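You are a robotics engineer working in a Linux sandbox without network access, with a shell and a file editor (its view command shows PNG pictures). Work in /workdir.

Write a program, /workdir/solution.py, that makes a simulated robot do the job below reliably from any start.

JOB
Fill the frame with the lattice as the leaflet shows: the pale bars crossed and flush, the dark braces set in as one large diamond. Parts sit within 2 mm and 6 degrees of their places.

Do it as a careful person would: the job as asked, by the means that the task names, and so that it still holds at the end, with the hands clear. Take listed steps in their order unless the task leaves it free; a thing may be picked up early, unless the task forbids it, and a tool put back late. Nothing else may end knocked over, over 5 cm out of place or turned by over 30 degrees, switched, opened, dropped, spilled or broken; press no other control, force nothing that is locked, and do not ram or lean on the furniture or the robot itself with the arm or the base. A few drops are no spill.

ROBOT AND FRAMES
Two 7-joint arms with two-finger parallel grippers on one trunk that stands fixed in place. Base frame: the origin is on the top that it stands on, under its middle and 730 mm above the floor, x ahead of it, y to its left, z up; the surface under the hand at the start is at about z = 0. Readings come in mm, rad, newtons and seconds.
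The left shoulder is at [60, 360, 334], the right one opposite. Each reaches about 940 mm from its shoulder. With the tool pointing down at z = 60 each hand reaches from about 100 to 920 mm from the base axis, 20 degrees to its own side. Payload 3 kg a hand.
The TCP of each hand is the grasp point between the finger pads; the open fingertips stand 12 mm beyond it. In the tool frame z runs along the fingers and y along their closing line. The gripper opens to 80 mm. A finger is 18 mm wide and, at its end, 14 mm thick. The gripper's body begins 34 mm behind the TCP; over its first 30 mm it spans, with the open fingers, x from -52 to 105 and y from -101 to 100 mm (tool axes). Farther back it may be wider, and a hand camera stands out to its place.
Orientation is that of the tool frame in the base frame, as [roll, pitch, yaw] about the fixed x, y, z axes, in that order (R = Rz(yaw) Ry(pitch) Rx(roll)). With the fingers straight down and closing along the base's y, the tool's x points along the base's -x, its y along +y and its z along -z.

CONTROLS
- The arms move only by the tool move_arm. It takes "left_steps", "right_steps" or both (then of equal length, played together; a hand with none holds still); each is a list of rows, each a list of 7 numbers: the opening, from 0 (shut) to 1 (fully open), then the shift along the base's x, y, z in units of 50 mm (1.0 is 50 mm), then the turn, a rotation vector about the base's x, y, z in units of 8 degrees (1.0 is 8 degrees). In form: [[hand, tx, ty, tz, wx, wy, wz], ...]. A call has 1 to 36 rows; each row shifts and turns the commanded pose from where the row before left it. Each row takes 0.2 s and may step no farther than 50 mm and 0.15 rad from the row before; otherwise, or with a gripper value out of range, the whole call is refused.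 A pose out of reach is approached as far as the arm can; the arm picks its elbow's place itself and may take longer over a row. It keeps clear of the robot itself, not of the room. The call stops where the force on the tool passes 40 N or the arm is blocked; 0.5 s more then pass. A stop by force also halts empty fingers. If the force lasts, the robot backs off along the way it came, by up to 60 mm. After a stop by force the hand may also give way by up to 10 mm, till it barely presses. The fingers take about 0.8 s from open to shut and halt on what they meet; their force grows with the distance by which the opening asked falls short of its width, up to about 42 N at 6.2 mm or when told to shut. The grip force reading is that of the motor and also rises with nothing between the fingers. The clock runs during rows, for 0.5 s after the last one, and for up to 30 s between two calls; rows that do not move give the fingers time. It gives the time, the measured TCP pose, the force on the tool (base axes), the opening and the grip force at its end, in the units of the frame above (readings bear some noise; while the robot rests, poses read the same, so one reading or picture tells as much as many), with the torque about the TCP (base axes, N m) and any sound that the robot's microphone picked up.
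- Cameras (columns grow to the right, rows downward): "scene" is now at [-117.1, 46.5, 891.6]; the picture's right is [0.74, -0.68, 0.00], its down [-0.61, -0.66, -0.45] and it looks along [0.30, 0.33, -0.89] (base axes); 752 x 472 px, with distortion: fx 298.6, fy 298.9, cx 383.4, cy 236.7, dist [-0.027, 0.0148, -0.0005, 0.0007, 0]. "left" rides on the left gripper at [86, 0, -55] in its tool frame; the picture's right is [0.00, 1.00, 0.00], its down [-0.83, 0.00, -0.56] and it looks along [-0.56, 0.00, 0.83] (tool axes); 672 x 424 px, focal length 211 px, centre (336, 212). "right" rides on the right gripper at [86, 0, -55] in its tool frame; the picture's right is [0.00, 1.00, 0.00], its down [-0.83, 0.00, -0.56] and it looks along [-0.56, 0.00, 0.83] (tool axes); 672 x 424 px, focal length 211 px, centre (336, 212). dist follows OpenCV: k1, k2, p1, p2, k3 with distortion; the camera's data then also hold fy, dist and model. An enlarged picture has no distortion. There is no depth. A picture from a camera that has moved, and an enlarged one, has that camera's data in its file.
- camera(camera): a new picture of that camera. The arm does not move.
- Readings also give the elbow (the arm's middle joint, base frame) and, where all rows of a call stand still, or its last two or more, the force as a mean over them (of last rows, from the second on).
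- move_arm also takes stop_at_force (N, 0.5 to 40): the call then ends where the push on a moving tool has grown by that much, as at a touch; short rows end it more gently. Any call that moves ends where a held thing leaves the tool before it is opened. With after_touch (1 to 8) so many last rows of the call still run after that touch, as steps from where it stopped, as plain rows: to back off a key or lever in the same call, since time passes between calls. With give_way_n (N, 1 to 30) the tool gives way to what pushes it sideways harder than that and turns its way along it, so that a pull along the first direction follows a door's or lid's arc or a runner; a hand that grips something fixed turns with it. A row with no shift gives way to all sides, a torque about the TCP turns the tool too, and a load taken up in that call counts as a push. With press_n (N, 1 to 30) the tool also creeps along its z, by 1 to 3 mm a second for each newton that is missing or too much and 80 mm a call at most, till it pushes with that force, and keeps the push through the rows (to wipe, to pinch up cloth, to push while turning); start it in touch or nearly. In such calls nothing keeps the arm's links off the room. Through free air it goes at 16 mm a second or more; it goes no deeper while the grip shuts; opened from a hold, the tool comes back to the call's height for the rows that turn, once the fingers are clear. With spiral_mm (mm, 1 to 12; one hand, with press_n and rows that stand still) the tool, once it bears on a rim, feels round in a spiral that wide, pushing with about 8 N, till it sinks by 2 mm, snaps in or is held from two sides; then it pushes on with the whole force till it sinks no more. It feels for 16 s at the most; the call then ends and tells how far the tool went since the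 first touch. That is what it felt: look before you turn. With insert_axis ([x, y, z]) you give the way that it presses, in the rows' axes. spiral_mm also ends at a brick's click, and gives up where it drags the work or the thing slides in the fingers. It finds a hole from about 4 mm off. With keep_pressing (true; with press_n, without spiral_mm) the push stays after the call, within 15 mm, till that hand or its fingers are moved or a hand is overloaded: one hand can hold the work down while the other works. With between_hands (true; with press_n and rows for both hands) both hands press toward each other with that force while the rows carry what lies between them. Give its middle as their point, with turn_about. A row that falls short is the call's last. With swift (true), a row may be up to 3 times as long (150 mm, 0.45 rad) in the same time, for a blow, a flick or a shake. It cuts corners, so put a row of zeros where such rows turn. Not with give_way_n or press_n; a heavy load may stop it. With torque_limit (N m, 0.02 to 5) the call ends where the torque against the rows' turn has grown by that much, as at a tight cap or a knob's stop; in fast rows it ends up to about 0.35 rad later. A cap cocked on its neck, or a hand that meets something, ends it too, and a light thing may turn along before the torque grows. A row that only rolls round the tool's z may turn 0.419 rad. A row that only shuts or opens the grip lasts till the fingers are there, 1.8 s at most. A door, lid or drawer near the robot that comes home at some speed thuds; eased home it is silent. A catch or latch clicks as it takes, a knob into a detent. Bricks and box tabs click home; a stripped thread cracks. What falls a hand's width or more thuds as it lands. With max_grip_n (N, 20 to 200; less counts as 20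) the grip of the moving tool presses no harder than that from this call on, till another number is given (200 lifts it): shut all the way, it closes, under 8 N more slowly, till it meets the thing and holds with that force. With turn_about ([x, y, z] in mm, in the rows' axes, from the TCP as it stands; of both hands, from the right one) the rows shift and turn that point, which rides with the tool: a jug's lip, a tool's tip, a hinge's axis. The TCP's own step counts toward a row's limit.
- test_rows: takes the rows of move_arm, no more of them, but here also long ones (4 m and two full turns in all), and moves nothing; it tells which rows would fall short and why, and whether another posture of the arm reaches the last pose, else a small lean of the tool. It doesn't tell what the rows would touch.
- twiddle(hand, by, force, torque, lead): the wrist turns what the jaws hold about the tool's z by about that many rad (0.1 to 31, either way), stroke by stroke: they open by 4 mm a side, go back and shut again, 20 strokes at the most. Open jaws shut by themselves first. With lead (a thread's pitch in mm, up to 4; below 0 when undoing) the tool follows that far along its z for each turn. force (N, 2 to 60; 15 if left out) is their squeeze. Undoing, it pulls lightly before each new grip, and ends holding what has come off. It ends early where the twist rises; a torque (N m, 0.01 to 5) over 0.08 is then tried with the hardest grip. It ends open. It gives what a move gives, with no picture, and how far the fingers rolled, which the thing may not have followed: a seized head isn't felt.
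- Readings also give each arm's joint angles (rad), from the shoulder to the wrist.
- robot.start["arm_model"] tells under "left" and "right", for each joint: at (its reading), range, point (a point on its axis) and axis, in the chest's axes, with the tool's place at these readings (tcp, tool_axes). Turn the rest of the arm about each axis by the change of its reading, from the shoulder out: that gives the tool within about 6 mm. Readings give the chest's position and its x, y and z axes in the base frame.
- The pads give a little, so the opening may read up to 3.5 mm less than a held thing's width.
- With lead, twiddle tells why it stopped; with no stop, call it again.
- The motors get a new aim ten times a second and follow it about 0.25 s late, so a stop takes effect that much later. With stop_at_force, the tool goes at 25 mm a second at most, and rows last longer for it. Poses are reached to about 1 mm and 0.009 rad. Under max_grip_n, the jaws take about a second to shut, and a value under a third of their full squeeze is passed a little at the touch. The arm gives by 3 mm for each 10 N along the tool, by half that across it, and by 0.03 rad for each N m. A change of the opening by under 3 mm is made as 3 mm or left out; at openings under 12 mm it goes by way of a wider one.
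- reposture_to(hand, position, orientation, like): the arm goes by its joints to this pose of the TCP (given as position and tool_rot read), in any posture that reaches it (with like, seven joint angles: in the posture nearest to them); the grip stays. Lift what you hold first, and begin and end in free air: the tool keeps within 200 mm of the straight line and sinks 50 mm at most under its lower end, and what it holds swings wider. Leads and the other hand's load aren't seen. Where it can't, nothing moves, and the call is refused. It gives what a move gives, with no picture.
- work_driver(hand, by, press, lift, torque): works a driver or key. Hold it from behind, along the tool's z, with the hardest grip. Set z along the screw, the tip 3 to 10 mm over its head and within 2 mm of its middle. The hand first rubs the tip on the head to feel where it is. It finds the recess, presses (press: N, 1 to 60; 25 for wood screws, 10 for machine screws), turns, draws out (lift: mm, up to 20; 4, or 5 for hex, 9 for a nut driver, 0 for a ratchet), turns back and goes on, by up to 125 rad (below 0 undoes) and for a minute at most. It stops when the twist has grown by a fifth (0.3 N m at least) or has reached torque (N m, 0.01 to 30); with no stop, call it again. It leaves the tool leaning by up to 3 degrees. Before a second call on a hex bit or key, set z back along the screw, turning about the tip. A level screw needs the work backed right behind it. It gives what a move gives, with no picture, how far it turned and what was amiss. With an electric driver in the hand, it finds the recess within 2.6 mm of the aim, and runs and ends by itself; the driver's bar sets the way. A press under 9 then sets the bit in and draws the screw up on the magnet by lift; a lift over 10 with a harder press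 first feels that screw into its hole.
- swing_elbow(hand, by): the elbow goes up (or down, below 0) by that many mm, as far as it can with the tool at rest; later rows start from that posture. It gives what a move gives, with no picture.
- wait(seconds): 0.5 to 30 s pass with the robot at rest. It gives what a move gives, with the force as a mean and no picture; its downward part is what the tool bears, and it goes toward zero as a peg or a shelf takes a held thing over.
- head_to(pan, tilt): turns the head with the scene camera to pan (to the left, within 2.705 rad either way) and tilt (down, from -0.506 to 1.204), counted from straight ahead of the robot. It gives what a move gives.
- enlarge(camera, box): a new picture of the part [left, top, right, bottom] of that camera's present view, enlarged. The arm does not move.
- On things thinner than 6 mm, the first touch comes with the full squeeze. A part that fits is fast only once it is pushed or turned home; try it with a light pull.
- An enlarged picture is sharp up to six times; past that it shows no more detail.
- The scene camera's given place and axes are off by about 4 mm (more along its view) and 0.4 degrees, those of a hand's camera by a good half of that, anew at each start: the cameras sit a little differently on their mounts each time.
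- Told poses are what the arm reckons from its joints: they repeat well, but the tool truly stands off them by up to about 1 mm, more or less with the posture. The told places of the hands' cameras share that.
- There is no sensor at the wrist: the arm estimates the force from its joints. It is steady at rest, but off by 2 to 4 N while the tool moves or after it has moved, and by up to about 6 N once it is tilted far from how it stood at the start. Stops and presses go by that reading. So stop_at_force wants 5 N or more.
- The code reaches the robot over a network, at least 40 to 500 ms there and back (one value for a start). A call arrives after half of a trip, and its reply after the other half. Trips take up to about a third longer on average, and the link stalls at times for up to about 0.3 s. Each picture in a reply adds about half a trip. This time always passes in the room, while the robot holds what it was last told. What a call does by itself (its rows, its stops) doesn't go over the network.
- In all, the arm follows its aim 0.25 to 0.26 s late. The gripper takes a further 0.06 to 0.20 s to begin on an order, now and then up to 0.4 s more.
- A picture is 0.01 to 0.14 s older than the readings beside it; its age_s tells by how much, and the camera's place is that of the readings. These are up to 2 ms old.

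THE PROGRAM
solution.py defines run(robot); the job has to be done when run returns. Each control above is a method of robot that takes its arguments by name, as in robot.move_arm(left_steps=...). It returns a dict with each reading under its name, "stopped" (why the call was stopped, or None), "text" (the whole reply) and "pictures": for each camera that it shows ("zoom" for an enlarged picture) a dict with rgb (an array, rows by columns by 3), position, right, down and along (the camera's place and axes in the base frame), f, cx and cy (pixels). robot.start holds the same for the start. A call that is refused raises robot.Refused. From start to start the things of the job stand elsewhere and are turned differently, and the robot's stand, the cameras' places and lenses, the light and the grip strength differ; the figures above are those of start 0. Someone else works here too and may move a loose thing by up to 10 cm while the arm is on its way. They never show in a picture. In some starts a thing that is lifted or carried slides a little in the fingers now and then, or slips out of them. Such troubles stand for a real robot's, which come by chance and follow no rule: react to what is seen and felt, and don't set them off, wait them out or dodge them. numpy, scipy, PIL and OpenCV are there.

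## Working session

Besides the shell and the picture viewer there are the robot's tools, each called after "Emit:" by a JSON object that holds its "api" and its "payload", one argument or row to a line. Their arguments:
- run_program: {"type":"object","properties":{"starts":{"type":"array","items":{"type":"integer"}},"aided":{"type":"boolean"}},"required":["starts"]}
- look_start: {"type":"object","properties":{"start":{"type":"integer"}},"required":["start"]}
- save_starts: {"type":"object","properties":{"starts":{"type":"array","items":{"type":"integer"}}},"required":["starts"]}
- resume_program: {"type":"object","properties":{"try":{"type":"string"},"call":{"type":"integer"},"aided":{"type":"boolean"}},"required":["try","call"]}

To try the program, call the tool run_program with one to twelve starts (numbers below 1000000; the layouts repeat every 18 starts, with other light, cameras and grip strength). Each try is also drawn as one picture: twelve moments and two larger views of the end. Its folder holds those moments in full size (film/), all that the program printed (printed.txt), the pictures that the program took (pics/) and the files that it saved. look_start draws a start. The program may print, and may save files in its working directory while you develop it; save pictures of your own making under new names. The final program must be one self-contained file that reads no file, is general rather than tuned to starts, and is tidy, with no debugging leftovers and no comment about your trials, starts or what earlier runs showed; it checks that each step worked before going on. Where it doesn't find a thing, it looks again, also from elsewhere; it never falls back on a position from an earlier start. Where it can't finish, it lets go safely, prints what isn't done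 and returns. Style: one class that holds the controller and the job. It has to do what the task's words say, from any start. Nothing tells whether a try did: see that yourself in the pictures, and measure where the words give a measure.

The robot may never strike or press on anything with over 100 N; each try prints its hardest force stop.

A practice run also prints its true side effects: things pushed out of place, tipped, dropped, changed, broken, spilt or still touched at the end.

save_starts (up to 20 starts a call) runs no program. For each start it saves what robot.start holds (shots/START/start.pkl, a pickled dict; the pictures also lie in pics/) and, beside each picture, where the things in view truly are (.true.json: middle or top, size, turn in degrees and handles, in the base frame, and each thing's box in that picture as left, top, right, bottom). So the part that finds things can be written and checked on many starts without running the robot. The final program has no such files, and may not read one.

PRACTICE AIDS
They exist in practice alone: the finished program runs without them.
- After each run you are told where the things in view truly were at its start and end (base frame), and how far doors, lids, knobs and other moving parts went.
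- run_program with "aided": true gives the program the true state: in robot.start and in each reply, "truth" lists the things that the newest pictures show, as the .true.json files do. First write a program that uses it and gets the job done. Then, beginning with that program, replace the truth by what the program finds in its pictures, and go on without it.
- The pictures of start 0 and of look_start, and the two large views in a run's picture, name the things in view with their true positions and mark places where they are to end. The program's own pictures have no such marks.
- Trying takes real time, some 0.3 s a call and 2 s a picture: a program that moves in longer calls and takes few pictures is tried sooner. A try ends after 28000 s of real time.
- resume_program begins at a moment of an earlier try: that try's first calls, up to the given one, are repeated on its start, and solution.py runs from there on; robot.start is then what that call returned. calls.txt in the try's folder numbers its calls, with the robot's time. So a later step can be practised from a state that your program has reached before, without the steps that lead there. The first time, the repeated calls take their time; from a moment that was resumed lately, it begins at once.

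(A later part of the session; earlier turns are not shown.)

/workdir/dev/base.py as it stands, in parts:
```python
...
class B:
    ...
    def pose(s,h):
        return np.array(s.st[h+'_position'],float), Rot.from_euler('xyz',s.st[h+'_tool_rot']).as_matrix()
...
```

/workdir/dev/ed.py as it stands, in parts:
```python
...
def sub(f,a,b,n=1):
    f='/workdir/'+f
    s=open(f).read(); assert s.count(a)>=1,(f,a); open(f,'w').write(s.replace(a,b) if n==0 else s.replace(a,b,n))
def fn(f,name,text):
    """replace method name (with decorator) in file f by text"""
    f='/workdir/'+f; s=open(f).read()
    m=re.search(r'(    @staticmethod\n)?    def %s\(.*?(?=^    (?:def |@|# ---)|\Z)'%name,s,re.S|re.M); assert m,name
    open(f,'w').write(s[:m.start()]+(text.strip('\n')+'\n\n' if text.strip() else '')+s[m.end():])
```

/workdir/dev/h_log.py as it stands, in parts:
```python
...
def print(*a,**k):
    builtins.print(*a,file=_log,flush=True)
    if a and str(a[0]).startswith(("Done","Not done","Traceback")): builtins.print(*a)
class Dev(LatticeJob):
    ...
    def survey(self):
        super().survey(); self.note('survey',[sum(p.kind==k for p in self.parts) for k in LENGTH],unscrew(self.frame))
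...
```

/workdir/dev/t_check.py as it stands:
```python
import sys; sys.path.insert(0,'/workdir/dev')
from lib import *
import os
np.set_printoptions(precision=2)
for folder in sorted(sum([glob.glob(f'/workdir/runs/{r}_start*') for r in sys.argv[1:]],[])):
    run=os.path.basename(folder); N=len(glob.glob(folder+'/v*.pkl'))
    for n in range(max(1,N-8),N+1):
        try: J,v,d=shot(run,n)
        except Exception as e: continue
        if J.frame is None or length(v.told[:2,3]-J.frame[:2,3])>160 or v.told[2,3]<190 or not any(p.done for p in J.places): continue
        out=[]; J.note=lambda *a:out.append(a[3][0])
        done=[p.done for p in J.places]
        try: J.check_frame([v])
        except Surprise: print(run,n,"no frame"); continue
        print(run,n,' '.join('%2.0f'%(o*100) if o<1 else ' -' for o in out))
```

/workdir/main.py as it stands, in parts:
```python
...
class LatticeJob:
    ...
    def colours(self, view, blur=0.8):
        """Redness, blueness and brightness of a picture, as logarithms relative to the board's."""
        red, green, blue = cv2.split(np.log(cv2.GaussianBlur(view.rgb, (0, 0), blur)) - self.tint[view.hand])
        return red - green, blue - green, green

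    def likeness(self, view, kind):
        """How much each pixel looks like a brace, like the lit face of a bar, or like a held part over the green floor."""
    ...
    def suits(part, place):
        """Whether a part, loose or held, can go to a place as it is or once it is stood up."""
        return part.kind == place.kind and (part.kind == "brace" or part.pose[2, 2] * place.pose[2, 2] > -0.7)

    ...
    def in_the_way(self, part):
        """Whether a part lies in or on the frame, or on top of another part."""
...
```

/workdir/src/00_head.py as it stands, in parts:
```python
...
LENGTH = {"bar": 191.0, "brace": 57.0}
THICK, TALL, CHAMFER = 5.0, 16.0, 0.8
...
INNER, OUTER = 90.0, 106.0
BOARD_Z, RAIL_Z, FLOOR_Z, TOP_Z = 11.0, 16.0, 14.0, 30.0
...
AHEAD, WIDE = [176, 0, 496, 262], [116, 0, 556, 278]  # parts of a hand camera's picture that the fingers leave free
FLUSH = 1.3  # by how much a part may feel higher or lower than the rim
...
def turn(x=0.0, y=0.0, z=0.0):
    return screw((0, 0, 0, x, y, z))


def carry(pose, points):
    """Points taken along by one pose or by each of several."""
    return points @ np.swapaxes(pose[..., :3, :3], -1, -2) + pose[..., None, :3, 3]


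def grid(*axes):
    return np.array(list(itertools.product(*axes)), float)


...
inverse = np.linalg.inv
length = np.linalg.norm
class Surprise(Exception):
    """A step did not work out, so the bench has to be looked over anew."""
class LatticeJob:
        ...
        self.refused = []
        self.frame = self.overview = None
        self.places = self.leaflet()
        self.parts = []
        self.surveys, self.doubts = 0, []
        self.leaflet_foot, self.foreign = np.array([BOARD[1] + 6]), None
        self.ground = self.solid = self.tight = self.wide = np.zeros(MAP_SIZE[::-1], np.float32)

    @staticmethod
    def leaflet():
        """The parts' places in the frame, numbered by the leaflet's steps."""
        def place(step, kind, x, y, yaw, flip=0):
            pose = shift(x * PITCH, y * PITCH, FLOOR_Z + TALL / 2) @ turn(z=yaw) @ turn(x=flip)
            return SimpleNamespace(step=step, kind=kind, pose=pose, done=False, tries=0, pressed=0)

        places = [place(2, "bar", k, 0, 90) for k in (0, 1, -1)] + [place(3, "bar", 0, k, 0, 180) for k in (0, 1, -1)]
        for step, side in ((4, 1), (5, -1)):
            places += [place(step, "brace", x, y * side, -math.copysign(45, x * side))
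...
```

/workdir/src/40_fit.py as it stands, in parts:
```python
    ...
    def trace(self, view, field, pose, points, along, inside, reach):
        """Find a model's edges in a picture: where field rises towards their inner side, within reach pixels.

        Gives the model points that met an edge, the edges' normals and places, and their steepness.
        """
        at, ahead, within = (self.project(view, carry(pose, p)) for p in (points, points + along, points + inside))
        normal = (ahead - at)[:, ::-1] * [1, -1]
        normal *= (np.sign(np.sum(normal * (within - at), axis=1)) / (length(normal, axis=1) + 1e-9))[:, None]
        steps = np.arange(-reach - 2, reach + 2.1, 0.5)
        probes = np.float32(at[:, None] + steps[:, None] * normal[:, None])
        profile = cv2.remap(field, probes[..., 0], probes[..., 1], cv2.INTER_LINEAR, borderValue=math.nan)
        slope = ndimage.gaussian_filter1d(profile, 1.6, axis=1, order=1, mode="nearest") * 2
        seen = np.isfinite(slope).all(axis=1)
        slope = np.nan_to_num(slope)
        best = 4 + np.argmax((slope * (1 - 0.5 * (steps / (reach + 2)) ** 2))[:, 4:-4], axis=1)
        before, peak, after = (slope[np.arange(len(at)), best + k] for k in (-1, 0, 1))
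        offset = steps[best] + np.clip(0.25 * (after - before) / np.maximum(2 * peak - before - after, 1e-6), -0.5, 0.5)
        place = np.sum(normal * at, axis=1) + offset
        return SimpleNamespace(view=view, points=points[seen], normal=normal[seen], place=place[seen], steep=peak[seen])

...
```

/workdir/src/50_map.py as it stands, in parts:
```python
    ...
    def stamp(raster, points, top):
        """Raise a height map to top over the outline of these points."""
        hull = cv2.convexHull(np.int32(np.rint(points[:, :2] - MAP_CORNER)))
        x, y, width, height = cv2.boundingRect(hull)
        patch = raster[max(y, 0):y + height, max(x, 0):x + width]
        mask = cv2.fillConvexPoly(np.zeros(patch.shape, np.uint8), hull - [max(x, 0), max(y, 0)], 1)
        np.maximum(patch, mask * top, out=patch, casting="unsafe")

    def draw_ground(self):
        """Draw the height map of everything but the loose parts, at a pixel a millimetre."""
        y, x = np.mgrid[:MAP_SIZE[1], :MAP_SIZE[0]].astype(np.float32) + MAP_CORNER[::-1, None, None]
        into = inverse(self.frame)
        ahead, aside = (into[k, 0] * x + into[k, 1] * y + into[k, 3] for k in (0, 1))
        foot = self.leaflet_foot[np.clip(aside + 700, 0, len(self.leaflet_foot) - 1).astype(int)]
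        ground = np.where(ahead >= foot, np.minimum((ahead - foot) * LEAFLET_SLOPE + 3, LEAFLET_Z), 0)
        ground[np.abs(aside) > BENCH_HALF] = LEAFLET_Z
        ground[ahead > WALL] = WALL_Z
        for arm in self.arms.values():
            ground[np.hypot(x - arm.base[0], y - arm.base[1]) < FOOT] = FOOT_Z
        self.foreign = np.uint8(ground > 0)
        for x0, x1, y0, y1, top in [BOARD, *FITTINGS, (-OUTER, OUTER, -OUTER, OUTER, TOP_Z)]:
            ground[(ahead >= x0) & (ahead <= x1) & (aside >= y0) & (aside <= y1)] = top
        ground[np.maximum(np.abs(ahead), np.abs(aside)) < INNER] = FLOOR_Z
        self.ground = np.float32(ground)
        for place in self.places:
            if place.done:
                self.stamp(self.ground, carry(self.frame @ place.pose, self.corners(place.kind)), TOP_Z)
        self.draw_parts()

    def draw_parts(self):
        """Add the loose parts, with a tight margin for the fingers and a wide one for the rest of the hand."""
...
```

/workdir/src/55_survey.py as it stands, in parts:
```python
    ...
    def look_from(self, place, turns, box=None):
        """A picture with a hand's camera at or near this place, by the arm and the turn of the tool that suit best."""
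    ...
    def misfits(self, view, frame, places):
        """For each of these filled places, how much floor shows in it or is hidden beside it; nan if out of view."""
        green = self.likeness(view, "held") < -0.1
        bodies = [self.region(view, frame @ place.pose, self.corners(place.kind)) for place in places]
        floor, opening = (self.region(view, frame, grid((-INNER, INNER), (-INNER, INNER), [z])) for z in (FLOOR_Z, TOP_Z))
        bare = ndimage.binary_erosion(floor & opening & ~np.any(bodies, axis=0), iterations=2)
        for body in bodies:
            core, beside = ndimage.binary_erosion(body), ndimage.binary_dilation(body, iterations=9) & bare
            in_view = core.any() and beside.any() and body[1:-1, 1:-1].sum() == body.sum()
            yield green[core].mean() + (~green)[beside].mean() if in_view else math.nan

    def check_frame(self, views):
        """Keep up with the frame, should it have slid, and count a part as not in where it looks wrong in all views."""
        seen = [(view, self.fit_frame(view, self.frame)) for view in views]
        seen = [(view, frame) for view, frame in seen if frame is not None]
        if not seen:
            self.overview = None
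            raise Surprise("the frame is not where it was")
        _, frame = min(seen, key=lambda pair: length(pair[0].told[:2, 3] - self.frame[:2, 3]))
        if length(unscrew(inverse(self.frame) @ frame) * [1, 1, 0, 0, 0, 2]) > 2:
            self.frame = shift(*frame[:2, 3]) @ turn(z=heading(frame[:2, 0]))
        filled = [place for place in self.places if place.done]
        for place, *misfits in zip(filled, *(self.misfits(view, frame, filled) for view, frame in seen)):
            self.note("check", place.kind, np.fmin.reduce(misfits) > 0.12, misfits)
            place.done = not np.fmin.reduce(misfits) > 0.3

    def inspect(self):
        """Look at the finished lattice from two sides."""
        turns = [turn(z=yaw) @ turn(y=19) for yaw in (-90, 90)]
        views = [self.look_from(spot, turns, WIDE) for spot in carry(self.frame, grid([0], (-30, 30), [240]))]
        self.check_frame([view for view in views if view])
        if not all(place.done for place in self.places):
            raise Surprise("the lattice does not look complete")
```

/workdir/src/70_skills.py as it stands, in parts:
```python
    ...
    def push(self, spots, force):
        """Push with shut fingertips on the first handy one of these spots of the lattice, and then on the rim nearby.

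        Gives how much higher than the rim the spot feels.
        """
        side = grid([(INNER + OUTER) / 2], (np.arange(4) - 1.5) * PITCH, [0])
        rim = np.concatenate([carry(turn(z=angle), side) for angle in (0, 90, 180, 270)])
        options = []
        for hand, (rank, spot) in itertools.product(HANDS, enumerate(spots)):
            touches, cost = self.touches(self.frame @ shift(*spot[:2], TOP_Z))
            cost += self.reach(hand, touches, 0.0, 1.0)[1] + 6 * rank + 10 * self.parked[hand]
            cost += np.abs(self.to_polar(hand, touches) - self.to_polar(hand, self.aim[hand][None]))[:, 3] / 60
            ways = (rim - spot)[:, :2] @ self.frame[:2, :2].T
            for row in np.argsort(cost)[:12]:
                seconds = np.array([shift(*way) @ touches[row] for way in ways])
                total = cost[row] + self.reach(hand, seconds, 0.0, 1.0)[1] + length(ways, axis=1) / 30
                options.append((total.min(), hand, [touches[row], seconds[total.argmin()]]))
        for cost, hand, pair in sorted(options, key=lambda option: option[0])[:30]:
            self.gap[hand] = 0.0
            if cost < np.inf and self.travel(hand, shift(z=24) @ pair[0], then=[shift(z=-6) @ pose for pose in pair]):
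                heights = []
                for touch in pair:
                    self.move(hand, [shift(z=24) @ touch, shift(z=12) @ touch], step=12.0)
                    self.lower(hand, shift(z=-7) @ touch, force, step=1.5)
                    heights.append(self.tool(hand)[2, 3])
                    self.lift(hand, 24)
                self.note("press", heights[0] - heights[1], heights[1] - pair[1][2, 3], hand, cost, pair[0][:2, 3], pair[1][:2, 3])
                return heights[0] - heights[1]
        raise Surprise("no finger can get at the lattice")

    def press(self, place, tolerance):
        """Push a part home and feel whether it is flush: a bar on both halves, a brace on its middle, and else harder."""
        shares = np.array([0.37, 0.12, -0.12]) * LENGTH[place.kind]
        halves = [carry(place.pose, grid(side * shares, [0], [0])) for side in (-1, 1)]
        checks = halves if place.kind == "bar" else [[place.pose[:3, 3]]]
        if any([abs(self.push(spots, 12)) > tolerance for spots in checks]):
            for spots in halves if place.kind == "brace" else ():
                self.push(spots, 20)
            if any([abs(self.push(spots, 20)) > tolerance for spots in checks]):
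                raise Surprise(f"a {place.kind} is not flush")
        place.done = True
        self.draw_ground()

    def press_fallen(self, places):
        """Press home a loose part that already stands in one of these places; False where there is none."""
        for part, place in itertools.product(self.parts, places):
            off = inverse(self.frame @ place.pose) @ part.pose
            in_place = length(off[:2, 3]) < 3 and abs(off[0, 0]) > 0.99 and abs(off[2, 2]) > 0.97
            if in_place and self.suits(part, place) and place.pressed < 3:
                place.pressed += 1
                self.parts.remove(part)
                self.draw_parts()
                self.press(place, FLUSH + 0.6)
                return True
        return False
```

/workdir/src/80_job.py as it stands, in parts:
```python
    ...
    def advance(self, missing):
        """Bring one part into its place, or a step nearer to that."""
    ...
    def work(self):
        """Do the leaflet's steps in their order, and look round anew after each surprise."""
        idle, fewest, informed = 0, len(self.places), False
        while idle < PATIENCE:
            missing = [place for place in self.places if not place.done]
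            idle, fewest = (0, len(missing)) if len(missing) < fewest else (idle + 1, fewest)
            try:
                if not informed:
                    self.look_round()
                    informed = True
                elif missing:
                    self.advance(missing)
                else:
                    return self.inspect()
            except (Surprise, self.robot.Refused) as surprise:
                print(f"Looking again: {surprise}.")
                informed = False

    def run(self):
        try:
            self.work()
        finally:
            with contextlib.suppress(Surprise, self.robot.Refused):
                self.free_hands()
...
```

```bash
cd /workdir && cat > /tmp/e1.py <<'EOF'
exec(open('/workdir/dev/ed.py').read())
S='src/55_survey.py'; F='src/70_skills.py'; M='src/50_map.py'; J='src/80_job.py'
sub(S,'green = self.likeness(view, "held") < -0.1','green = self.colours(view)[0] < -0.05')
sub(S,'and count a part as not in where it looks wrong in all views.','and doubt a part that is in where it looks wrong in all views.')
sub(S,'place.done = not np.fmin.reduce(misfits) > 0.3','place.doubted = np.fmin.reduce(misfits) > 0.3')
fn(S,'inspect','''
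    def inspect(self):
        """Look at the finished lattice from two sides, and feel for what looks wrong."""
        turns = [turn(z=yaw) @ turn(y=19) for yaw in (-90, 90)]
        views = [self.look_from(spot, turns, WIDE) for spot in carry(self.frame, grid([0], (-30, 30), [240]))]
        self.check_frame([view for view in views if view])
        if any(place.doubted for place in self.places):
            self.survey()
''')
sub('src/00_head.py','done=False, tries=0','done=False, doubted=False, tries=0')
sub('src/40_fit.py','''        profile = cv2.remap(field, probes[..., 0], probes[..., 1], cv2.INTER_LINEAR, borderValue=math.nan)
''','''        profile = ndimage.map_coordinates(field, probes.transpose(2, 0, 1)[::-1], order=1, cval=math.nan)
''')
sub(M,'''        for arm in self.arms.values():
            cv2.circle(''','''        self.stamp(self.wide, carry(self.frame, grid((-OUTER, OUTER), (-OUTER, OUTER), [0])), TOP_Z)
        for arm in self.arms.values():
            cv2.circle(''')
sub(M,'''    @staticmethod
    def hand_shape''','''    def take_off_map(self, part):
        self.parts = [other for other in self.parts if other is not part]
        self.draw_parts()

    @staticmethod
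    def hand_shape''')
import re
s=open('/workdir/'+F).read()
s,n=re.subn(r'self\.parts\.remove\(part\)\n +self\.draw_parts\(\)','self.take_off_map(part)',s); print(n)
open('/workdir/'+F,'w').write(s)
sub(F,'force, step=1.5)','force, step=1.0)')
fn(F,'press','''
    def press(self, place, tolerance):
        """Push a part home and feel whether it is flush: a bar on both halves, a brace on its middle.

        What has gone in but sticks is pushed harder.
        """
        place.done = place.doubted = False
        shares = np.array([0.37, 0.12, -0.12]) * LENGTH[place.kind]
        halves = [carry(place.pose, grid(side * shares, [0], [0])) for side in (-1, 1)]
        checks = halves if place.kind == "bar" else [[place.pose[:3, 3]]]
        proud = [self.push(spots, 10) for spots in checks]
        if tolerance < max(proud) < TALL - 4:
            for spots in halves if place.kind == "brace" else ():
                self.push(spots, 20)
            proud = [self.push(spots, 20) for spots in checks]
        if np.abs(proud).max() > tolerance:
            raise Surprise(f"a {place.kind} is not flush")
        place.done = True
        self.draw_ground()
''')
fn(F,'press_fallen','''
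    def press_fallen(self, places):
        """Press home a loose part that already stands in one of these places; False where there is none."""
        for part, place in itertools.product(self.parts, places):
            off = inverse(self.frame @ place.pose) @ part.pose
            entered = abs(off[2, 3]) + abs(off[2, 0]) * LENGTH[part.kind] / 2 < (9 if part.kind == "bar" else 13)
            in_place = entered and length(off[:2, 3]) < 3 and abs(off[0, 0]) > 0.99 and abs(off[2, 2]) > 0.97
            if in_place and self.suits(part, place) and place.pressed < 2:
                place.pressed += 1
                self.take_off_map(part)
                self.press(place, FLUSH + 0.6)
                return True
        return False
''')
sub(J,'''                    informed = True
                elif missing:
                    self.advance(missing)
                else:
                    return self.inspect()
            except (Surprise, self.robot.Refused) as surprise:
                print(f"Looking again: {surprise}.")
                informed = False
''','''                    informed = True
                elif doubted and not any(self.in_the_way(part) for part in self.parts):
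                    self.press(doubted[0], FLUSH + 0.6)
                elif missing:
                    self.advance(missing)
                elif inspected:
                    return
                else:
                    self.inspect()
                    inspected = True
            except Exception as trouble:
                print(f"Looking again: {trouble}.")
                informed = inspected = False
''')
sub(J,'idle, fewest, informed = 0, len(self.places), False','idle, fewest, informed, inspected = 0, len(self.places), False, False')
sub(J,'''            idle, fewest = (0,''','''            doubted = [place for place in self.places if place.doubted]
            idle, fewest = (0,''')
fn(S,'inspect','''
    def inspect(self):
        """Look at the finished lattice from two sides."""
        turns = [turn(z=yaw) @ turn(y=19) for yaw in (-90, 90)]
        views = [self.look_from(spot, turns, WIDE) for spot in carry(self.frame, grid([0], (-30, 30), [240]))]
        self.check_frame([view for view in views if view])
''')
sub('dev/h_log.py','''    if a and str(a[0])''','''    e=__import__('sys').exc_info()[1]
    if e is not None and not isinstance(e,Surprise) and str(a[0]).startswith('Looking'): builtins.print('Traceback',traceback.format_exc()[-900:],file=_log,flush=True); builtins.print('EXC',repr(e)[:200])
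    if a and str(a[0])''')
EOF
python3 /tmp/e1.py && dev/build.sh h_log && python3 dev/t_check.py 024 2>&1 | tail -32 | cut -c1-80
```

```text
3
1571 solution.py
024_start1 89  -  -  -  0  0  0  1  1  0  0  2  2  0  0
024_start1 90  -  -  -  0  0  0  0  1  2  2  1  1  0  1
024_start10 53  -  -  -  0  0  1  3  0  2  3  3  5  0  2
024_start10 54  0  0  0  0  0  0  3  0  2  4  1  3  1  0
024_start11 52  0  0  0  0  0  0  0  0  1  3  0  0  0  3
024_start11 53  -  -  -  0  0  0  1  0  4  4  1  -  -  2
024_start12 50  -  -  -  0  0  0  3  4  2  2  1  1  2  1
024_start12 54 no frame
024_start12 55 no frame
024_start13 105  -  -  -  0  0  0  0  -  -  1  2  2  0  1
024_start13 106  -  -  -  0  0  0  0  0  0  2  1  -  -  1
024_start14 52  0  0  0  0  0  0  1  0  4  1  1  0  2  2
024_start14 53  -  -  -  0  0  0  4  0  3  0  1  -  -  1
024_start17 48  -  -  -  0  0  0  1  1  3  0  1  5  0  3
024_start17 49  -  -  -  0  0  0  1  0  2  1  1  -  -  0
024_start6 47  -  -  -  0  0  0  1  0  5  1  0  5  0  1
024_start6 48  2  0  0  0  0  0  1  0  6  0  1  1  0  0
024_start7 71  -  -  -  0  0  0  2  -  -  2  0  0  0  0
024_start7 72  0  0  0  0  0  0  3  0  1  2  1  1  0  0
024_start8 53  0  0  0  0  0  1  1  0  1  1  1  1  1  1
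024_start8 54  -  -  -  0  0  0  1  0  2  1  0  -  -  0
024_start9 95  -  -  -  -  -  0  -  -  -  -  -  1  1
024_start9 102  -  -  -  0  0  0  0  0  3  0  0  0  1  1
024_start9 103  2  0  0  0  0  0  1  0  1  1  0  0  2  0
```

Emit:
{"api": "run_program", "payload": {
  "starts": [100,101,102,103,104,105,106,107,108,109,110,111]
}}

```text
start 100: the program ran to its end; ended at 1091 s after 618 calls; force stops 2, the hardest at 40 N; side effects: none; picture: runs/025_start100/film.png
truly, at the start (base frame, mm): notched bar middle [214.0, 357.0, 19.0], turned 81.0 degrees; notched bar middle [292.0, 370.0, 19.0], turned -90.0 degrees; notched bar middle [334.0, 370.0, 19.0], turned -90.0 degrees; notched bar middle [376.0, 370.0, 19.0], turned -90.0 degrees; notched bar middle [418.0, 370.0, 19.0], turned -90.0 degrees; notched bar middle [460.0, 370.0, 19.0], turned -90.0 degrees; pointed brace middle [278.0, -309.0, 3.0], turned -21.0 degrees; pointed brace middle [323.0, -105.0, 19.0], turned -90.0 degrees; pointed brace middle [476.0, 60.0, 19.0], turned 114.0 degrees; pointed brace middle [436.0, -35.0, 19.0], turned -158.0 degrees; pointed brace middle [346.0, -161.0, 19.0], turned -93.0 degrees; pointed brace middle [179.0, -36.0, 3.0], turned -82.0 degrees; pointed brace middle [203.0, -263.0, 19.0], turned 89.0 degrees; pointed brace middle [488.0, -131.0, 19.0], turned 93.0 degrees; lattice panel leaflet middle [630.0, 95.0, 133.0], turned -89.0 degrees; lattice frame middle [343.0, 100.0, 20.0], turned -90.0 degrees
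truly, at the end (base frame, mm): notched bar middle [390.0, 99.0, 22.0], turned 90.0 degrees; notched bar middle [298.0, 99.0, 22.0], turned -90.0 degrees; notched bar middle [344.0, 99.0, 22.0], turned -90.0 degrees; notched bar middle [344.0, 146.0, 22.0], turned 180.0 degrees; notched bar middle [344.0, 99.0, 22.0], turned -180.0 degrees; notched bar middle [344.0, 53.0, 22.0], turned 180.0 degrees; pointed brace middle [413.0, 76.0, 22.0], turned 45.0 degrees; pointed brace middle [413.0, 122.0, 22.0], turned -45.0 degrees; pointed brace middle [274.0, 76.0, 22.0], turned 135.0 degrees; pointed brace middle [274.0, 123.0, 22.0], turned -135.0 degrees; pointed brace middle [367.0, 168.0, 22.0], turned -45.0 degrees; pointed brace middle [367.0, 30.0, 22.0], turned 44.0 degrees; pointed brace middle [321.0, 168.0, 22.0], turned 45.0 degrees; pointed brace middle [321.0, 30.0, 22.0], turned 135.0 degrees
Done.

start 101: the program ran to its end; ended at 1024 s after 567 calls; force stops 0; side effects: none; picture: runs/025_start101/film.png
truly, at the start (base frame, mm): notched bar middle [186.0, 294.0, 10.0], turned 73.0 degrees; notched bar middle [292.0, 270.0, 19.0], turned -90.0 degrees; notched bar middle [334.0, 270.0, 19.0], turned -90.0 degrees; notched bar middle [376.0, 270.0, 19.0], turned -90.0 degrees; notched bar middle [418.0, 270.0, 19.0], turned -90.0 degrees; notched bar middle [460.0, 270.0, 19.0], turned -90.0 degrees; pointed brace middle [323.0, -403.0, 15.0], turned 95.0 degrees; pointed brace middle [369.0, -152.0, 19.0], turned -169.0 degrees; pointed brace middle [525.0, -200.0, 3.0], turned 96.0 degrees; pointed brace middle [503.0, -68.0, 19.0], turned 70.0 degrees; pointed brace middle [407.0, -386.0, 19.0], turned 5.0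 degrees; pointed brace middle [247.0, -388.0, 19.0], turned 41.0 degrees; pointed brace middle [268.0, -168.0, 19.0], turned -121.0 degrees; pointed brace middle [302.0, -247.0, 19.0], turned -155.0 degrees; lattice panel leaflet middle [640.0, 0.0, 133.0], turned -90.0 degrees
truly, at the end (base frame, mm): 
Done.

start 102: the program ran to its end; ended at 884 s after 516 calls; force stops 1, the hardest at 40 N; side effects: none; picture: runs/025_start102/film.png
truly, at the start (base frame, mm): notched bar middle [191.0, 107.0, 17.0], turned 134.0 degrees; notched bar middle [292.0, 170.0, 19.0], turned -90.0 degrees; notched bar middle [502.0, 227.0, 19.0], turned 78.0 degrees; notched bar middle [376.0, 170.0, 19.0], turned -90.0 degrees; notched bar middle [418.0, 170.0, 19.0], turned -90.0 degrees; notched bar middle [460.0, 170.0, 19.0], turned -90.0 degrees; pointed brace middle [266.0, -437.0, 19.0], turned -163.0 degrees; pointed brace middle [331.0, -249.0, 19.0], turned 0.0 degrees; pointed brace middle [499.0, -170.0, 19.0], turned 146.0 degrees; pointed brace middle [478.0, -301.0, 19.0], turned -30.0 degrees; pointed brace middle [246.0, -374.0, 19.0], turned -147.0 degrees; pointed brace middle [292.0, -496.0, 17.0], turned 89.0 degrees; pointed brace middle [491.0, -422.0, 19.0], turned 123.0 degrees; pointed brace middle [442.0, -488.0, 19.0], turned 140.0 degrees; lattice panel leaflet middle [651.0, -81.0, 133.0], turned -89.0 degrees; split spindle middle [316.0, -685.0, 82.0], turned 10.0 degrees
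truly, at the end (base frame, mm): notched bar middle [389.0, -100.0, 22.0], turned 90.0 degrees; notched bar middle [343.0, -100.0, 22.0], turned -90.0 degrees; notched bar middle [296.0, -100.0, 22.0], turned 90.0 degrees; notched bar middle [343.0, -146.0, 22.0], turned 0.0 degrees; notched bar middle [343.0, -100.0, 22.0], turned 0.0 degrees; notched bar middle [343.0, -54.0, 22.0], turned 0.0 degrees; pointed brace middle [319.0, -169.0, 22.0], turned 135.0 degrees; pointed brace middle [366.0, -169.0, 22.0], turned 45.0 degrees; pointed brace middle [273.0, -77.0, 22.0], turned -135.0 degrees; pointed brace middle [412.0, -77.0, 22.0], turned 135.0 degrees; pointed brace middle [273.0, -123.0, 22.0], turned -45.0 degrees; pointed brace middle [412.0, -123.0, 22.0], turned 44.0 degrees; pointed brace middle [366.0, -31.0, 22.0], turned 135.0 degrees; pointed brace middle [320.0, -31.0, 22.0], turned -135.0 degrees
Done.

start 103: the program ran to its end; ended at 1380 s after 786 calls; force stops 0; side effects: none; picture: runs/025_start103/film.png
truly, at the start (base frame, mm): notched bar middle [284.0, 620.0, 19.0], turned -90.0 degrees; notched bar middle [326.0, 620.0, 19.0], turned -90.0 degrees; notched bar middle [368.0, 620.0, 19.0], turned -90.0 degrees; notched bar middle [410.0, 620.0, 19.0], turned -90.0 degrees; pointed brace middle [429.0, 67.0, 19.0], turned -45.0 degrees; pointed brace middle [482.0, 368.0, 3.0], turned -106.0 degrees; pointed brace middle [445.0, 176.0, 19.0], turned 23.0 degrees; pointed brace middle [308.0, 212.0, 19.0], turned 164.0 degrees; pointed brace middle [151.0, 12.0, 19.0], turned -146.0 degrees; pointed brace middle [185.0, 116.0, 19.0], turned 176.0 degrees; pointed brace middle [166.0, 79.0, 19.0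], turned 148.0 degrees; pointed brace middle [288.0, 80.0, 19.0], turned 143.0 degrees; lattice panel leaflet middle [593.0, 377.0, 133.0], turned -89.0 degrees; lattice frame middle [293.0, 350.0, 20.0], turned -90.0 degrees; lattice panel parts board middle [305.0, 350.0, 8.0], turned -90.0 degrees
truly, at the end (base frame, mm): notched bar middle [247.0, 350.0, 21.0], turned -90.0 degrees; notched bar middle [294.0, 350.0, 21.0], turned 90.0 degrees; notched bar middle [340.0, 350.0, 21.0], turned -90.0 degrees; notched bar middle [294.0, 304.0, 21.0], turned -180.0 degrees; notched bar middle [293.0, 350.0, 21.0], turned -180.0 degrees; notched bar middle [293.0, 397.0, 21.0], turned -180.0 degrees; pointed brace middle [317.0, 281.0, 21.0], turned 45.0 degrees; pointed brace middle [225.0, 327.0, 22.0], turned -46.0 degrees; pointed brace middle [363.0, 328.0, 21.0], turned 45.0 degrees; pointed brace middle [316.0, 420.0, 21.0], turned 135.0 degrees; pointed brace middle [224.0, 373.0, 22.0], turned -135.0 degrees; pointed brace middle [271.0, 281.0, 22.0], turned 135.0 degrees; pointed brace middle [270.0, 420.0, 21.0], turned -135.0 degrees; pointed brace middle [363.0, 373.0, 21.0], turned 135.0 degrees
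Done.

start 104: the program ran to its end; ended at 1026 s after 590 calls; force stops 0; side effects: none; picture: runs/025_start104/film.png
truly, at the start (base frame, mm): notched bar middle [201.0, 279.0, 19.0], turned 92.0 degrees; notched bar middle [292.0, 270.0, 19.0], turned -90.0 degrees; notched bar middle [334.0, 270.0, 19.0], turned -90.0 degrees; notched bar middle [376.0, 270.0, 19.0], turned -90.0 degrees; notched bar middle [418.0, 270.0, 19.0], turned -90.0 degrees; notched bar middle [460.0, 270.0, 19.0], turned -90.0 degrees; pointed brace middle [249.0, -385.0, 19.0], turned 139.0 degrees; pointed brace middle [506.0, 19.0, 19.0], turned 133.0 degrees; pointed brace middle [495.0, -194.0, 19.0], turned 153.0 degrees; pointed brace middle [491.0, -74.0, 19.0], turned -164.0 degrees; pointed brace middle [327.0, -338.0, 19.0], turned 28.0 degrees; pointed brace middle [539.0, -234.0, 3.0], turned 111.0 degrees; pointed brace middle [188.0, -144.0, 9.0], turned -138.0 degrees; pointed brace middle [315.0, -165.0, 19.0], turned 68.0 degrees; lattice panel leaflet middle [640.0, 0.0, 133.0], turned -90.0 degrees; lattice frame middle [343.0, 0.0, 20.0], turned -90.0 degrees
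truly, at the end (base frame, mm): notched bar middle [389.0, 0.0, 22.0], turned 90.0 degrees; notched bar middle [342.0, 0.0, 22.0], turned -90.0 degrees; notched bar middle [297.0, 0.0, 22.0], turned -90.0 degrees; notched bar middle [343.0, -46.0, 22.0], turned 0.0 degrees; notched bar middle [343.0, 0.0, 22.0], turned 0.0 degrees; notched bar middle [343.0, 46.0, 22.0], turned 180.0 degrees; pointed brace middle [319.0, -70.0, 22.0], turned -45.0 degrees; pointed brace middle [273.0, -23.0, 22.0], turned 135.0 degrees; pointed brace middle [273.0, 23.0, 22.0], turned 45.0 degrees; pointed brace middle [320.0, 69.0, 22.0], turned -135.0 degrees; pointed brace middle [412.0, 23.0, 22.0], turned 135.0 degrees; pointed brace middle [366.0, -69.0, 22.0], turned -135.0 degrees; pointed brace middle [412.0, -23.0, 22.0], turned -135.0 degrees; pointed brace middle [365.0, 69.0, 22.0], turned 135.0 degrees
Done.

start 105: the program ran to its end; ended at 1272 s after 629 calls; force stops 1, the hardest at 40 N; side effects: none; picture: runs/025_start105/film.png
truly, at the start (base frame, mm): notched bar middle [250.0, 370.0, 19.0], turned -90.0 degrees; notched bar middle [195.0, 356.0, 8.0], turned -91.0 degrees; notched bar middle [334.0, 370.0, 19.0], turned -90.0 degrees; notched bar middle [376.0, 370.0, 19.0], turned -90.0 degrees; notched bar middle [418.0, 370.0, 19.0], turned -90.0 degrees; notched bar middle [460.0, 370.0, 19.0], turned -90.0 degrees; pointed brace middle [189.0, 40.0, 8.0], turned -97.0 degrees; pointed brace middle [477.0, -84.0, 19.0], turned 59.0 degrees; pointed brace middle [326.0, -67.0, 19.0], turned -27.0 degrees; pointed brace middle [492.0, 95.0, 19.0], turned -118.0 degrees; pointed brace middle [486.0, -256.0, 19.0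], turned -113.0 degrees; pointed brace middle [534.0, -174.0, 3.0], turned 52.0 degrees; pointed brace middle [178.0, -233.0, 3.0], turned 111.0 degrees; pointed brace middle [310.0, -262.0, 19.0], turned -117.0 degrees; lattice panel leaflet middle [639.0, 132.0, 133.0], turned -90.0 degrees; lattice frame middle [343.0, 100.0, 20.0], turned -90.0 degrees
truly, at the end (base frame, mm): notched bar middle [390.0, 101.0, 22.0], turned -90.0 degrees; notched bar middle [343.0, 101.0, 22.0], turned 90.0 degrees; notched bar middle [297.0, 100.0, 22.0], turned -90.0 degrees; notched bar middle [343.0, 147.0, 22.0], turned -180.0 degrees; notched bar middle [344.0, 101.0, 22.0], turned -180.0 degrees; notched bar middle [343.0, 54.0, 22.0], turned -180.0 degrees; pointed brace middle [321.0, 31.0, 22.0], turned -45.0 degrees; pointed brace middle [320.0, 170.0, 22.0], turned 46.0 degrees; pointed brace middle [413.0, 124.0, 22.0], turned -45.0 degrees; pointed brace middle [367.0, 31.0, 22.0], turned -135.0 degrees; pointed brace middle [274.0, 123.0, 22.0], turned -135.0 degrees; pointed brace middle [413.0, 78.0, 22.0], turned 45.0 degrees; pointed brace middle [274.0, 77.0, 22.0], turned -45.0 degrees; pointed brace middle [366.0, 170.0, 22.0], turned -45.0 degrees
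Done.

start 106: the program ran to its end; ended at 1109 s after 642 calls; force stops 0; side effects: none; picture: runs/025_start106/film.png
truly, at the start (base frame, mm): notched bar middle [250.0, 470.0, 19.0], turned -90.0 degrees; notched bar middle [177.0, 470.0, 9.0], turned 69.0 degrees; notched bar middle [334.0, 470.0, 19.0], turned -90.0 degrees; notched bar middle [376.0, 470.0, 19.0], turned -90.0 degrees; notched bar middle [418.0, 470.0, 19.0], turned -90.0 degrees; notched bar middle [460.0, 470.0, 19.0], turned -90.0 degrees; pointed brace middle [189.0, 174.0, 3.0], turned -84.0 degrees; pointed brace middle [323.0, 42.0, 19.0], turned -47.0 degrees; pointed brace middle [482.0, 142.0, 19.0], turned -87.0 degrees; pointed brace middle [403.0, 67.0, 19.0], turned 14.0 degrees; pointed brace middle [403.0, -182.0, 19.0], turned 18.0 degrees; pointed brace middle [308.0, -208.0, 3.0], turned 17.0 degrees; pointed brace middle [226.0, -68.0, 19.0], turned 85.0 degrees; pointed brace middle [469.0, -167.0, 19.0], turned -95.0 degrees; lattice panel leaflet middle [637.0, 178.0, 133.0], turned -87.0 degrees; lattice frame middle [343.0, 200.0, 20.0], turned -90.0 degrees
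truly, at the end (base frame, mm): notched bar middle [344.0, 200.0, 22.0], turned -90.0 degrees; notched bar middle [298.0, 200.0, 22.0], turned -90.0 degrees; notched bar middle [390.0, 200.0, 22.0], turned -90.0 degrees; notched bar middle [344.0, 246.0, 22.0], turned 180.0 degrees; notched bar middle [344.0, 200.0, 22.0], turned -180.0 degrees; notched bar middle [344.0, 153.0, 22.0], turned -180.0 degrees; pointed brace middle [321.0, 130.0, 22.0], turned -44.0 degrees; pointed brace middle [413.0, 223.0, 22.0], turned -45.0 degrees; pointed brace middle [367.0, 131.0, 22.0], turned -136.0 degrees; pointed brace middle [413.0, 177.0, 22.0], turned -135.0 degrees; pointed brace middle [320.0, 269.0, 22.0], turned -134.0 degrees; pointed brace middle [275.0, 176.0, 22.0], turned -45.0 degrees; pointed brace middle [367.0, 269.0, 22.0], turned 135.0 degrees; pointed brace middle [275.0, 223.0, 22.0], turned -134.0 degrees
Done.

start 107: the program ran to its end; ended at 916 s after 535 calls; force stops 0; side effects: none; picture: runs/025_start107/film.png
truly, at the start (base frame, mm): notched bar middle [182.0, 645.0, 11.0], turned 58.0 degrees; notched bar middle [292.0, 620.0, 19.0], turned -90.0 degrees; notched bar middle [334.0, 620.0, 19.0], turned -90.0 degrees; notched bar middle [376.0, 620.0, 19.0], turned -90.0 degrees; notched bar middle [418.0, 620.0, 19.0], turned -90.0 degrees; notched bar middle [460.0, 620.0, 19.0], turned -90.0 degrees; pointed brace middle [402.0, 57.0, 19.0], turned -3.0 degrees; pointed brace middle [498.0, 321.0, 19.0], turned -148.0 degrees; pointed brace middle [496.0, 378.0, 19.0], turned -28.0 degrees; pointed brace middle [461.0, 165.0, 19.0], turned -74.0 degrees; pointed brace middle [357.0, -44.0, 17.0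], turned -87.0 degrees; pointed brace middle [181.0, 231.0, 8.0], turned 145.0 degrees; pointed brace middle [435.0, 0.0, 19.0], turned -22.0 degrees; pointed brace middle [189.0, 30.0, 16.0], turned 5.0 degrees; lattice panel leaflet middle [651.0, 335.0, 133.0], turned -90.0 degrees; split spindle middle [316.0, -235.0, 82.0], turned 10.0 degrees
truly, at the end (base frame, mm): notched bar middle [297.0, 350.0, 22.0], turned 90.0 degrees; notched bar middle [343.0, 350.0, 22.0], turned -90.0 degrees; notched bar middle [390.0, 350.0, 22.0], turned -90.0 degrees; notched bar middle [344.0, 303.0, 22.0], turned -180.0 degrees; notched bar middle [343.0, 350.0, 22.0], turned -180.0 degrees; notched bar middle [343.0, 396.0, 22.0], turned -180.0 degrees; pointed brace middle [413.0, 327.0, 22.0], turned 45.0 degrees; pointed brace middle [366.0, 420.0, 22.0], turned 135.0 degrees; pointed brace middle [413.0, 373.0, 22.0], turned -45.0 degrees; pointed brace middle [320.0, 420.0, 22.0], turned 45.0 degrees; pointed brace middle [367.0, 281.0, 22.0], turned -135.0 degrees; pointed brace middle [275.0, 327.0, 22.0], turned -45.0 degrees; pointed brace middle [274.0, 373.0, 22.0], turned -134.0 degrees; pointed brace middle [320.0, 281.0, 22.0], turned -45.0 degrees
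Done.

start 108: the program ran to its end; ended at 1057 s after 644 calls; force stops 1, the hardest at 40 N; side effects: none; picture: runs/025_start108/film.png
truly, at the start (base frame, mm): notched bar middle [202.0, 612.0, 19.0], turned 46.0 degrees; notched bar middle [292.0, 670.0, 19.0], turned -90.0 degrees; notched bar middle [334.0, 670.0, 19.0], turned -90.0 degrees; notched bar middle [376.0, 670.0, 19.0], turned -90.0 degrees; notched bar middle [418.0, 670.0, 19.0], turned -90.0 degrees; notched bar middle [460.0, 670.0, 19.0], turned -90.0 degrees; pointed brace middle [224.0, 170.0, 19.0], turned 175.0 degrees; pointed brace middle [402.0, 239.0, 19.0], turned 13.0 degrees; pointed brace middle [501.0, 425.0, 19.0], turned 13.0 degrees; pointed brace middle [491.0, 340.0, 19.0], turned 9.0 degrees; pointed brace middle [219.0, 247.0, 19.0], turned 0.0 degrees; pointed brace middle [527.0, 139.0, 8.0], turned -57.0 degrees; pointed brace middle [336.0, 23.0, 19.0], turned 171.0 degrees; pointed brace middle [482.0, 167.0, 19.0], turned -180.0 degrees; lattice frame middle [343.0, 400.0, 20.0], turned -90.0 degrees; lattice panel parts board middle [355.0, 400.0, 8.0], turned -90.0 degrees
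truly, at the end (base frame, mm): notched bar middle [297.0, 400.0, 22.0], turned 90.0 degrees; notched bar middle [390.0, 400.0, 22.0], turned -90.0 degrees; notched bar middle [344.0, 400.0, 22.0], turned -90.0 degrees; notched bar middle [344.0, 354.0, 22.0], turned -180.0 degrees; notched bar middle [343.0, 447.0, 22.0], turned -180.0 degrees; notched bar middle [344.0, 401.0, 22.0], turned 180.0 degrees; pointed brace middle [274.0, 424.0, 22.0], turned 45.0 degrees; pointed brace middle [320.0, 470.0, 22.0], turned 46.0 degrees; pointed brace middle [367.0, 470.0, 22.0], turned -45.0 degrees; pointed brace middle [413.0, 424.0, 22.0], turned -45.0 degrees; pointed brace middle [321.0, 331.0, 22.0], turned -45.0 degrees; pointed brace middle [275.0, 377.0, 22.0], turned -46.0 degrees; pointed brace middle [413.0, 378.0, 22.0], turned -135.0 degrees; pointed brace middle [367.0, 331.0, 22.0], turned -135.0 degrees
Done.

start 109: the program ran to its end; ended at 1207 s after 656 calls; force stops 0; side effects: none; picture: runs/025_start109/film.png
truly, at the start (base frame, mm): notched bar middle [284.0, 620.0, 19.0], turned -90.0 degrees; notched bar middle [326.0, 620.0, 19.0], turned -90.0 degrees; notched bar middle [368.0, 620.0, 19.0], turned -90.0 degrees; notched bar middle [410.0, 620.0, 19.0], turned -90.0 degrees; pointed brace middle [299.0, -24.0, 19.0], turned 10.0 degrees; pointed brace middle [333.0, 175.0, 19.0], turned 23.0 degrees; pointed brace middle [472.0, 366.0, 3.0], turned -84.0 degrees; pointed brace middle [473.0, 253.0, 8.0], turned -79.0 degrees; pointed brace middle [283.0, 88.0, 19.0], turned 81.0 degrees; pointed brace middle [403.0, 85.0, 19.0], turned 172.0 degrees; pointed brace middle [433.0, 24.0, 19.0], turned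 -121.0 degrees; pointed brace middle [175.0, 197.0, 19.0], turned 13.0 degrees; lattice panel leaflet middle [604.0, 342.0, 133.0], turned -90.0 degrees; lattice frame middle [293.0, 350.0, 20.0], turned -90.0 degrees; lattice panel parts board middle [305.0, 350.0, 8.0], turned -90.0 degrees; split spindle middle [266.0, -235.0, 82.0], turned 10.0 degrees
truly, at the end (base frame, mm): notched bar middle [247.0, 350.0, 22.0], turned 90.0 degrees; notched bar middle [293.0, 350.0, 22.0], turned 90.0 degrees; notched bar middle [340.0, 350.0, 22.0], turned -90.0 degrees; notched bar middle [294.0, 304.0, 22.0], turned -180.0 degrees; notched bar middle [293.0, 396.0, 22.0], turned -180.0 degrees; notched bar middle [293.0, 350.0, 22.0], turned -180.0 degrees; pointed brace middle [270.0, 419.0, 22.0], turned 45.0 degrees; pointed brace middle [363.0, 327.0, 22.0], turned 46.0 degrees; pointed brace middle [225.0, 327.0, 22.0], turned -45.0 degrees; pointed brace middle [316.0, 281.0, 22.0], turned -135.0 degrees; pointed brace middle [316.0, 419.0, 22.0], turned 135.0 degrees; pointed brace middle [363.0, 373.0, 22.0], turned 135.0 degrees; pointed brace middle [224.0, 373.0, 22.0], turned 45.0 degrees; pointed brace middle [271.0, 280.0, 22.0], turned -45.0 degrees
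Done.

start 110: the program ran to its end; ended at 1345 s after 692 calls; force stops 0; side effects: none; picture: runs/025_start110/film.png
truly, at the start (base frame, mm): notched bar middle [301.0, 127.0, 19.0], turned -179.0 degrees; notched bar middle [178.0, 344.0, 3.0], turned -83.0 degrees; notched bar middle [250.0, 179.0, 19.0], turned -174.0 degrees; notched bar middle [376.0, 270.0, 19.0], turned -90.0 degrees; notched bar middle [418.0, 270.0, 19.0], turned -90.0 degrees; notched bar middle [460.0, 270.0, 19.0], turned -90.0 degrees; pointed brace middle [405.0, -252.0, 19.0], turned 161.0 degrees; pointed brace middle [346.0, -151.0, 19.0], turned 178.0 degrees; pointed brace middle [429.0, -145.0, 19.0], turned -151.0 degrees; pointed brace middle [491.0, -116.0, 19.0], turned -64.0 degrees; pointed brace middle [228.0, -368.0, 19.0], turned -167.0 degrees; pointed brace middle [394.0, -373.0, 19.0], turned -23.0 degrees; pointed brace middle [227.0, -216.0, 19.0], turned 119.0 degrees; pointed brace middle [487.0, -385.0, 19.0], turned 14.0 degrees; lattice panel leaflet middle [633.0, -19.0, 133.0], turned -92.0 degrees; lattice frame middle [343.0, 0.0, 20.0], turned -90.0 degrees
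truly, at the end (base frame, mm): notched bar middle [297.0, 0.0, 22.0], turned 90.0 degrees; notched bar middle [389.0, 0.0, 22.0], turned -90.0 degrees; notched bar middle [343.0, 0.0, 22.0], turned -90.0 degrees; notched bar middle [343.0, -47.0, 22.0], turned 0.0 degrees; notched bar middle [343.0, 0.0, 22.0], turned 0.0 degrees; notched bar middle [343.0, 46.0, 22.0], turned 180.0 degrees; pointed brace middle [412.0, 23.0, 22.0], turned -45.0 degrees; pointed brace middle [366.0, 69.0, 22.0], turned -45.0 degrees; pointed brace middle [320.0, 70.0, 22.0], turned -135.0 degrees; pointed brace middle [411.0, -23.0, 22.0], turned 45.0 degrees; pointed brace middle [319.0, -70.0, 22.0], turned -46.0 degrees; pointed brace middle [366.0, -70.0, 22.0], turned 45.0 degrees; pointed brace middle [273.0, -23.0, 22.0], turned 135.0 degrees; pointed brace middle [273.0, 23.0, 22.0], turned 45.0 degrees
Done.

start 111: the program ran to its end; ended at 1138 s after 602 calls; force stops 0; side effects: none; picture: runs/025_start111/film.png
truly, at the start (base frame, mm): notched bar middle [218.0, 301.0, 19.0], turned 92.0 degrees; notched bar middle [292.0, 270.0, 19.0], turned -90.0 degrees; notched bar middle [211.0, 147.0, 19.0], turned -3.0 degrees; notched bar middle [376.0, 270.0, 19.0], turned -90.0 degrees; notched bar middle [418.0, 270.0, 19.0], turned -90.0 degrees; notched bar middle [460.0, 270.0, 19.0], turned -90.0 degrees; pointed brace middle [468.0, -234.0, 19.0], turned 110.0 degrees; pointed brace middle [402.0, -147.0, 19.0], turned 177.0 degrees; pointed brace middle [499.0, 40.0, 19.0], turned -109.0 degrees; pointed brace middle [503.0, -100.0, 19.0], turned -47.0 degrees; pointed brace middle [262.0, -359.0, 19.0], turned -127.0 degrees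; pointed brace middle [325.0, -355.0, 19.0], turned 105.0 degrees; pointed brace middle [230.0, -269.0, 19.0], turned 179.0 degrees; pointed brace middle [186.0, -321.0, 9.0], turned 50.0 degrees; lattice panel leaflet middle [640.0, 0.0, 133.0], turned -90.0 degrees; lattice frame middle [343.0, 0.0, 20.0], turned -90.0 degrees
truly, at the end (base frame, mm): notched bar middle [389.0, 0.0, 22.0], turned 90.0 degrees; notched bar middle [296.0, 0.0, 22.0], turned -90.0 degrees; notched bar middle [343.0, 0.0, 22.0], turned 90.0 degrees; notched bar middle [343.0, 0.0, 22.0], turned 0.0 degrees; notched bar middle [343.0, -47.0, 22.0], turned 0.0 degrees; notched bar middle [343.0, 46.0, 22.0], turned 180.0 degrees; pointed brace middle [273.0, 23.0, 22.0], turned 45.0 degrees; pointed brace middle [320.0, 69.0, 22.0], turned -135.0 degrees; pointed brace middle [319.0, -70.0, 22.0], turned -45.0 degrees; pointed brace middle [366.0, -70.0, 22.0], turned -135.0 degrees; pointed brace middle [412.0, 23.0, 22.0], turned -45.0 degrees; pointed brace middle [273.0, -23.0, 22.0], turned 135.0 degrees; pointed brace middle [366.0, 69.0, 22.0], turned -45.0 degrees; pointed brace middle [412.0, -23.0, 22.0], turned 45.0 degrees
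Done.
```

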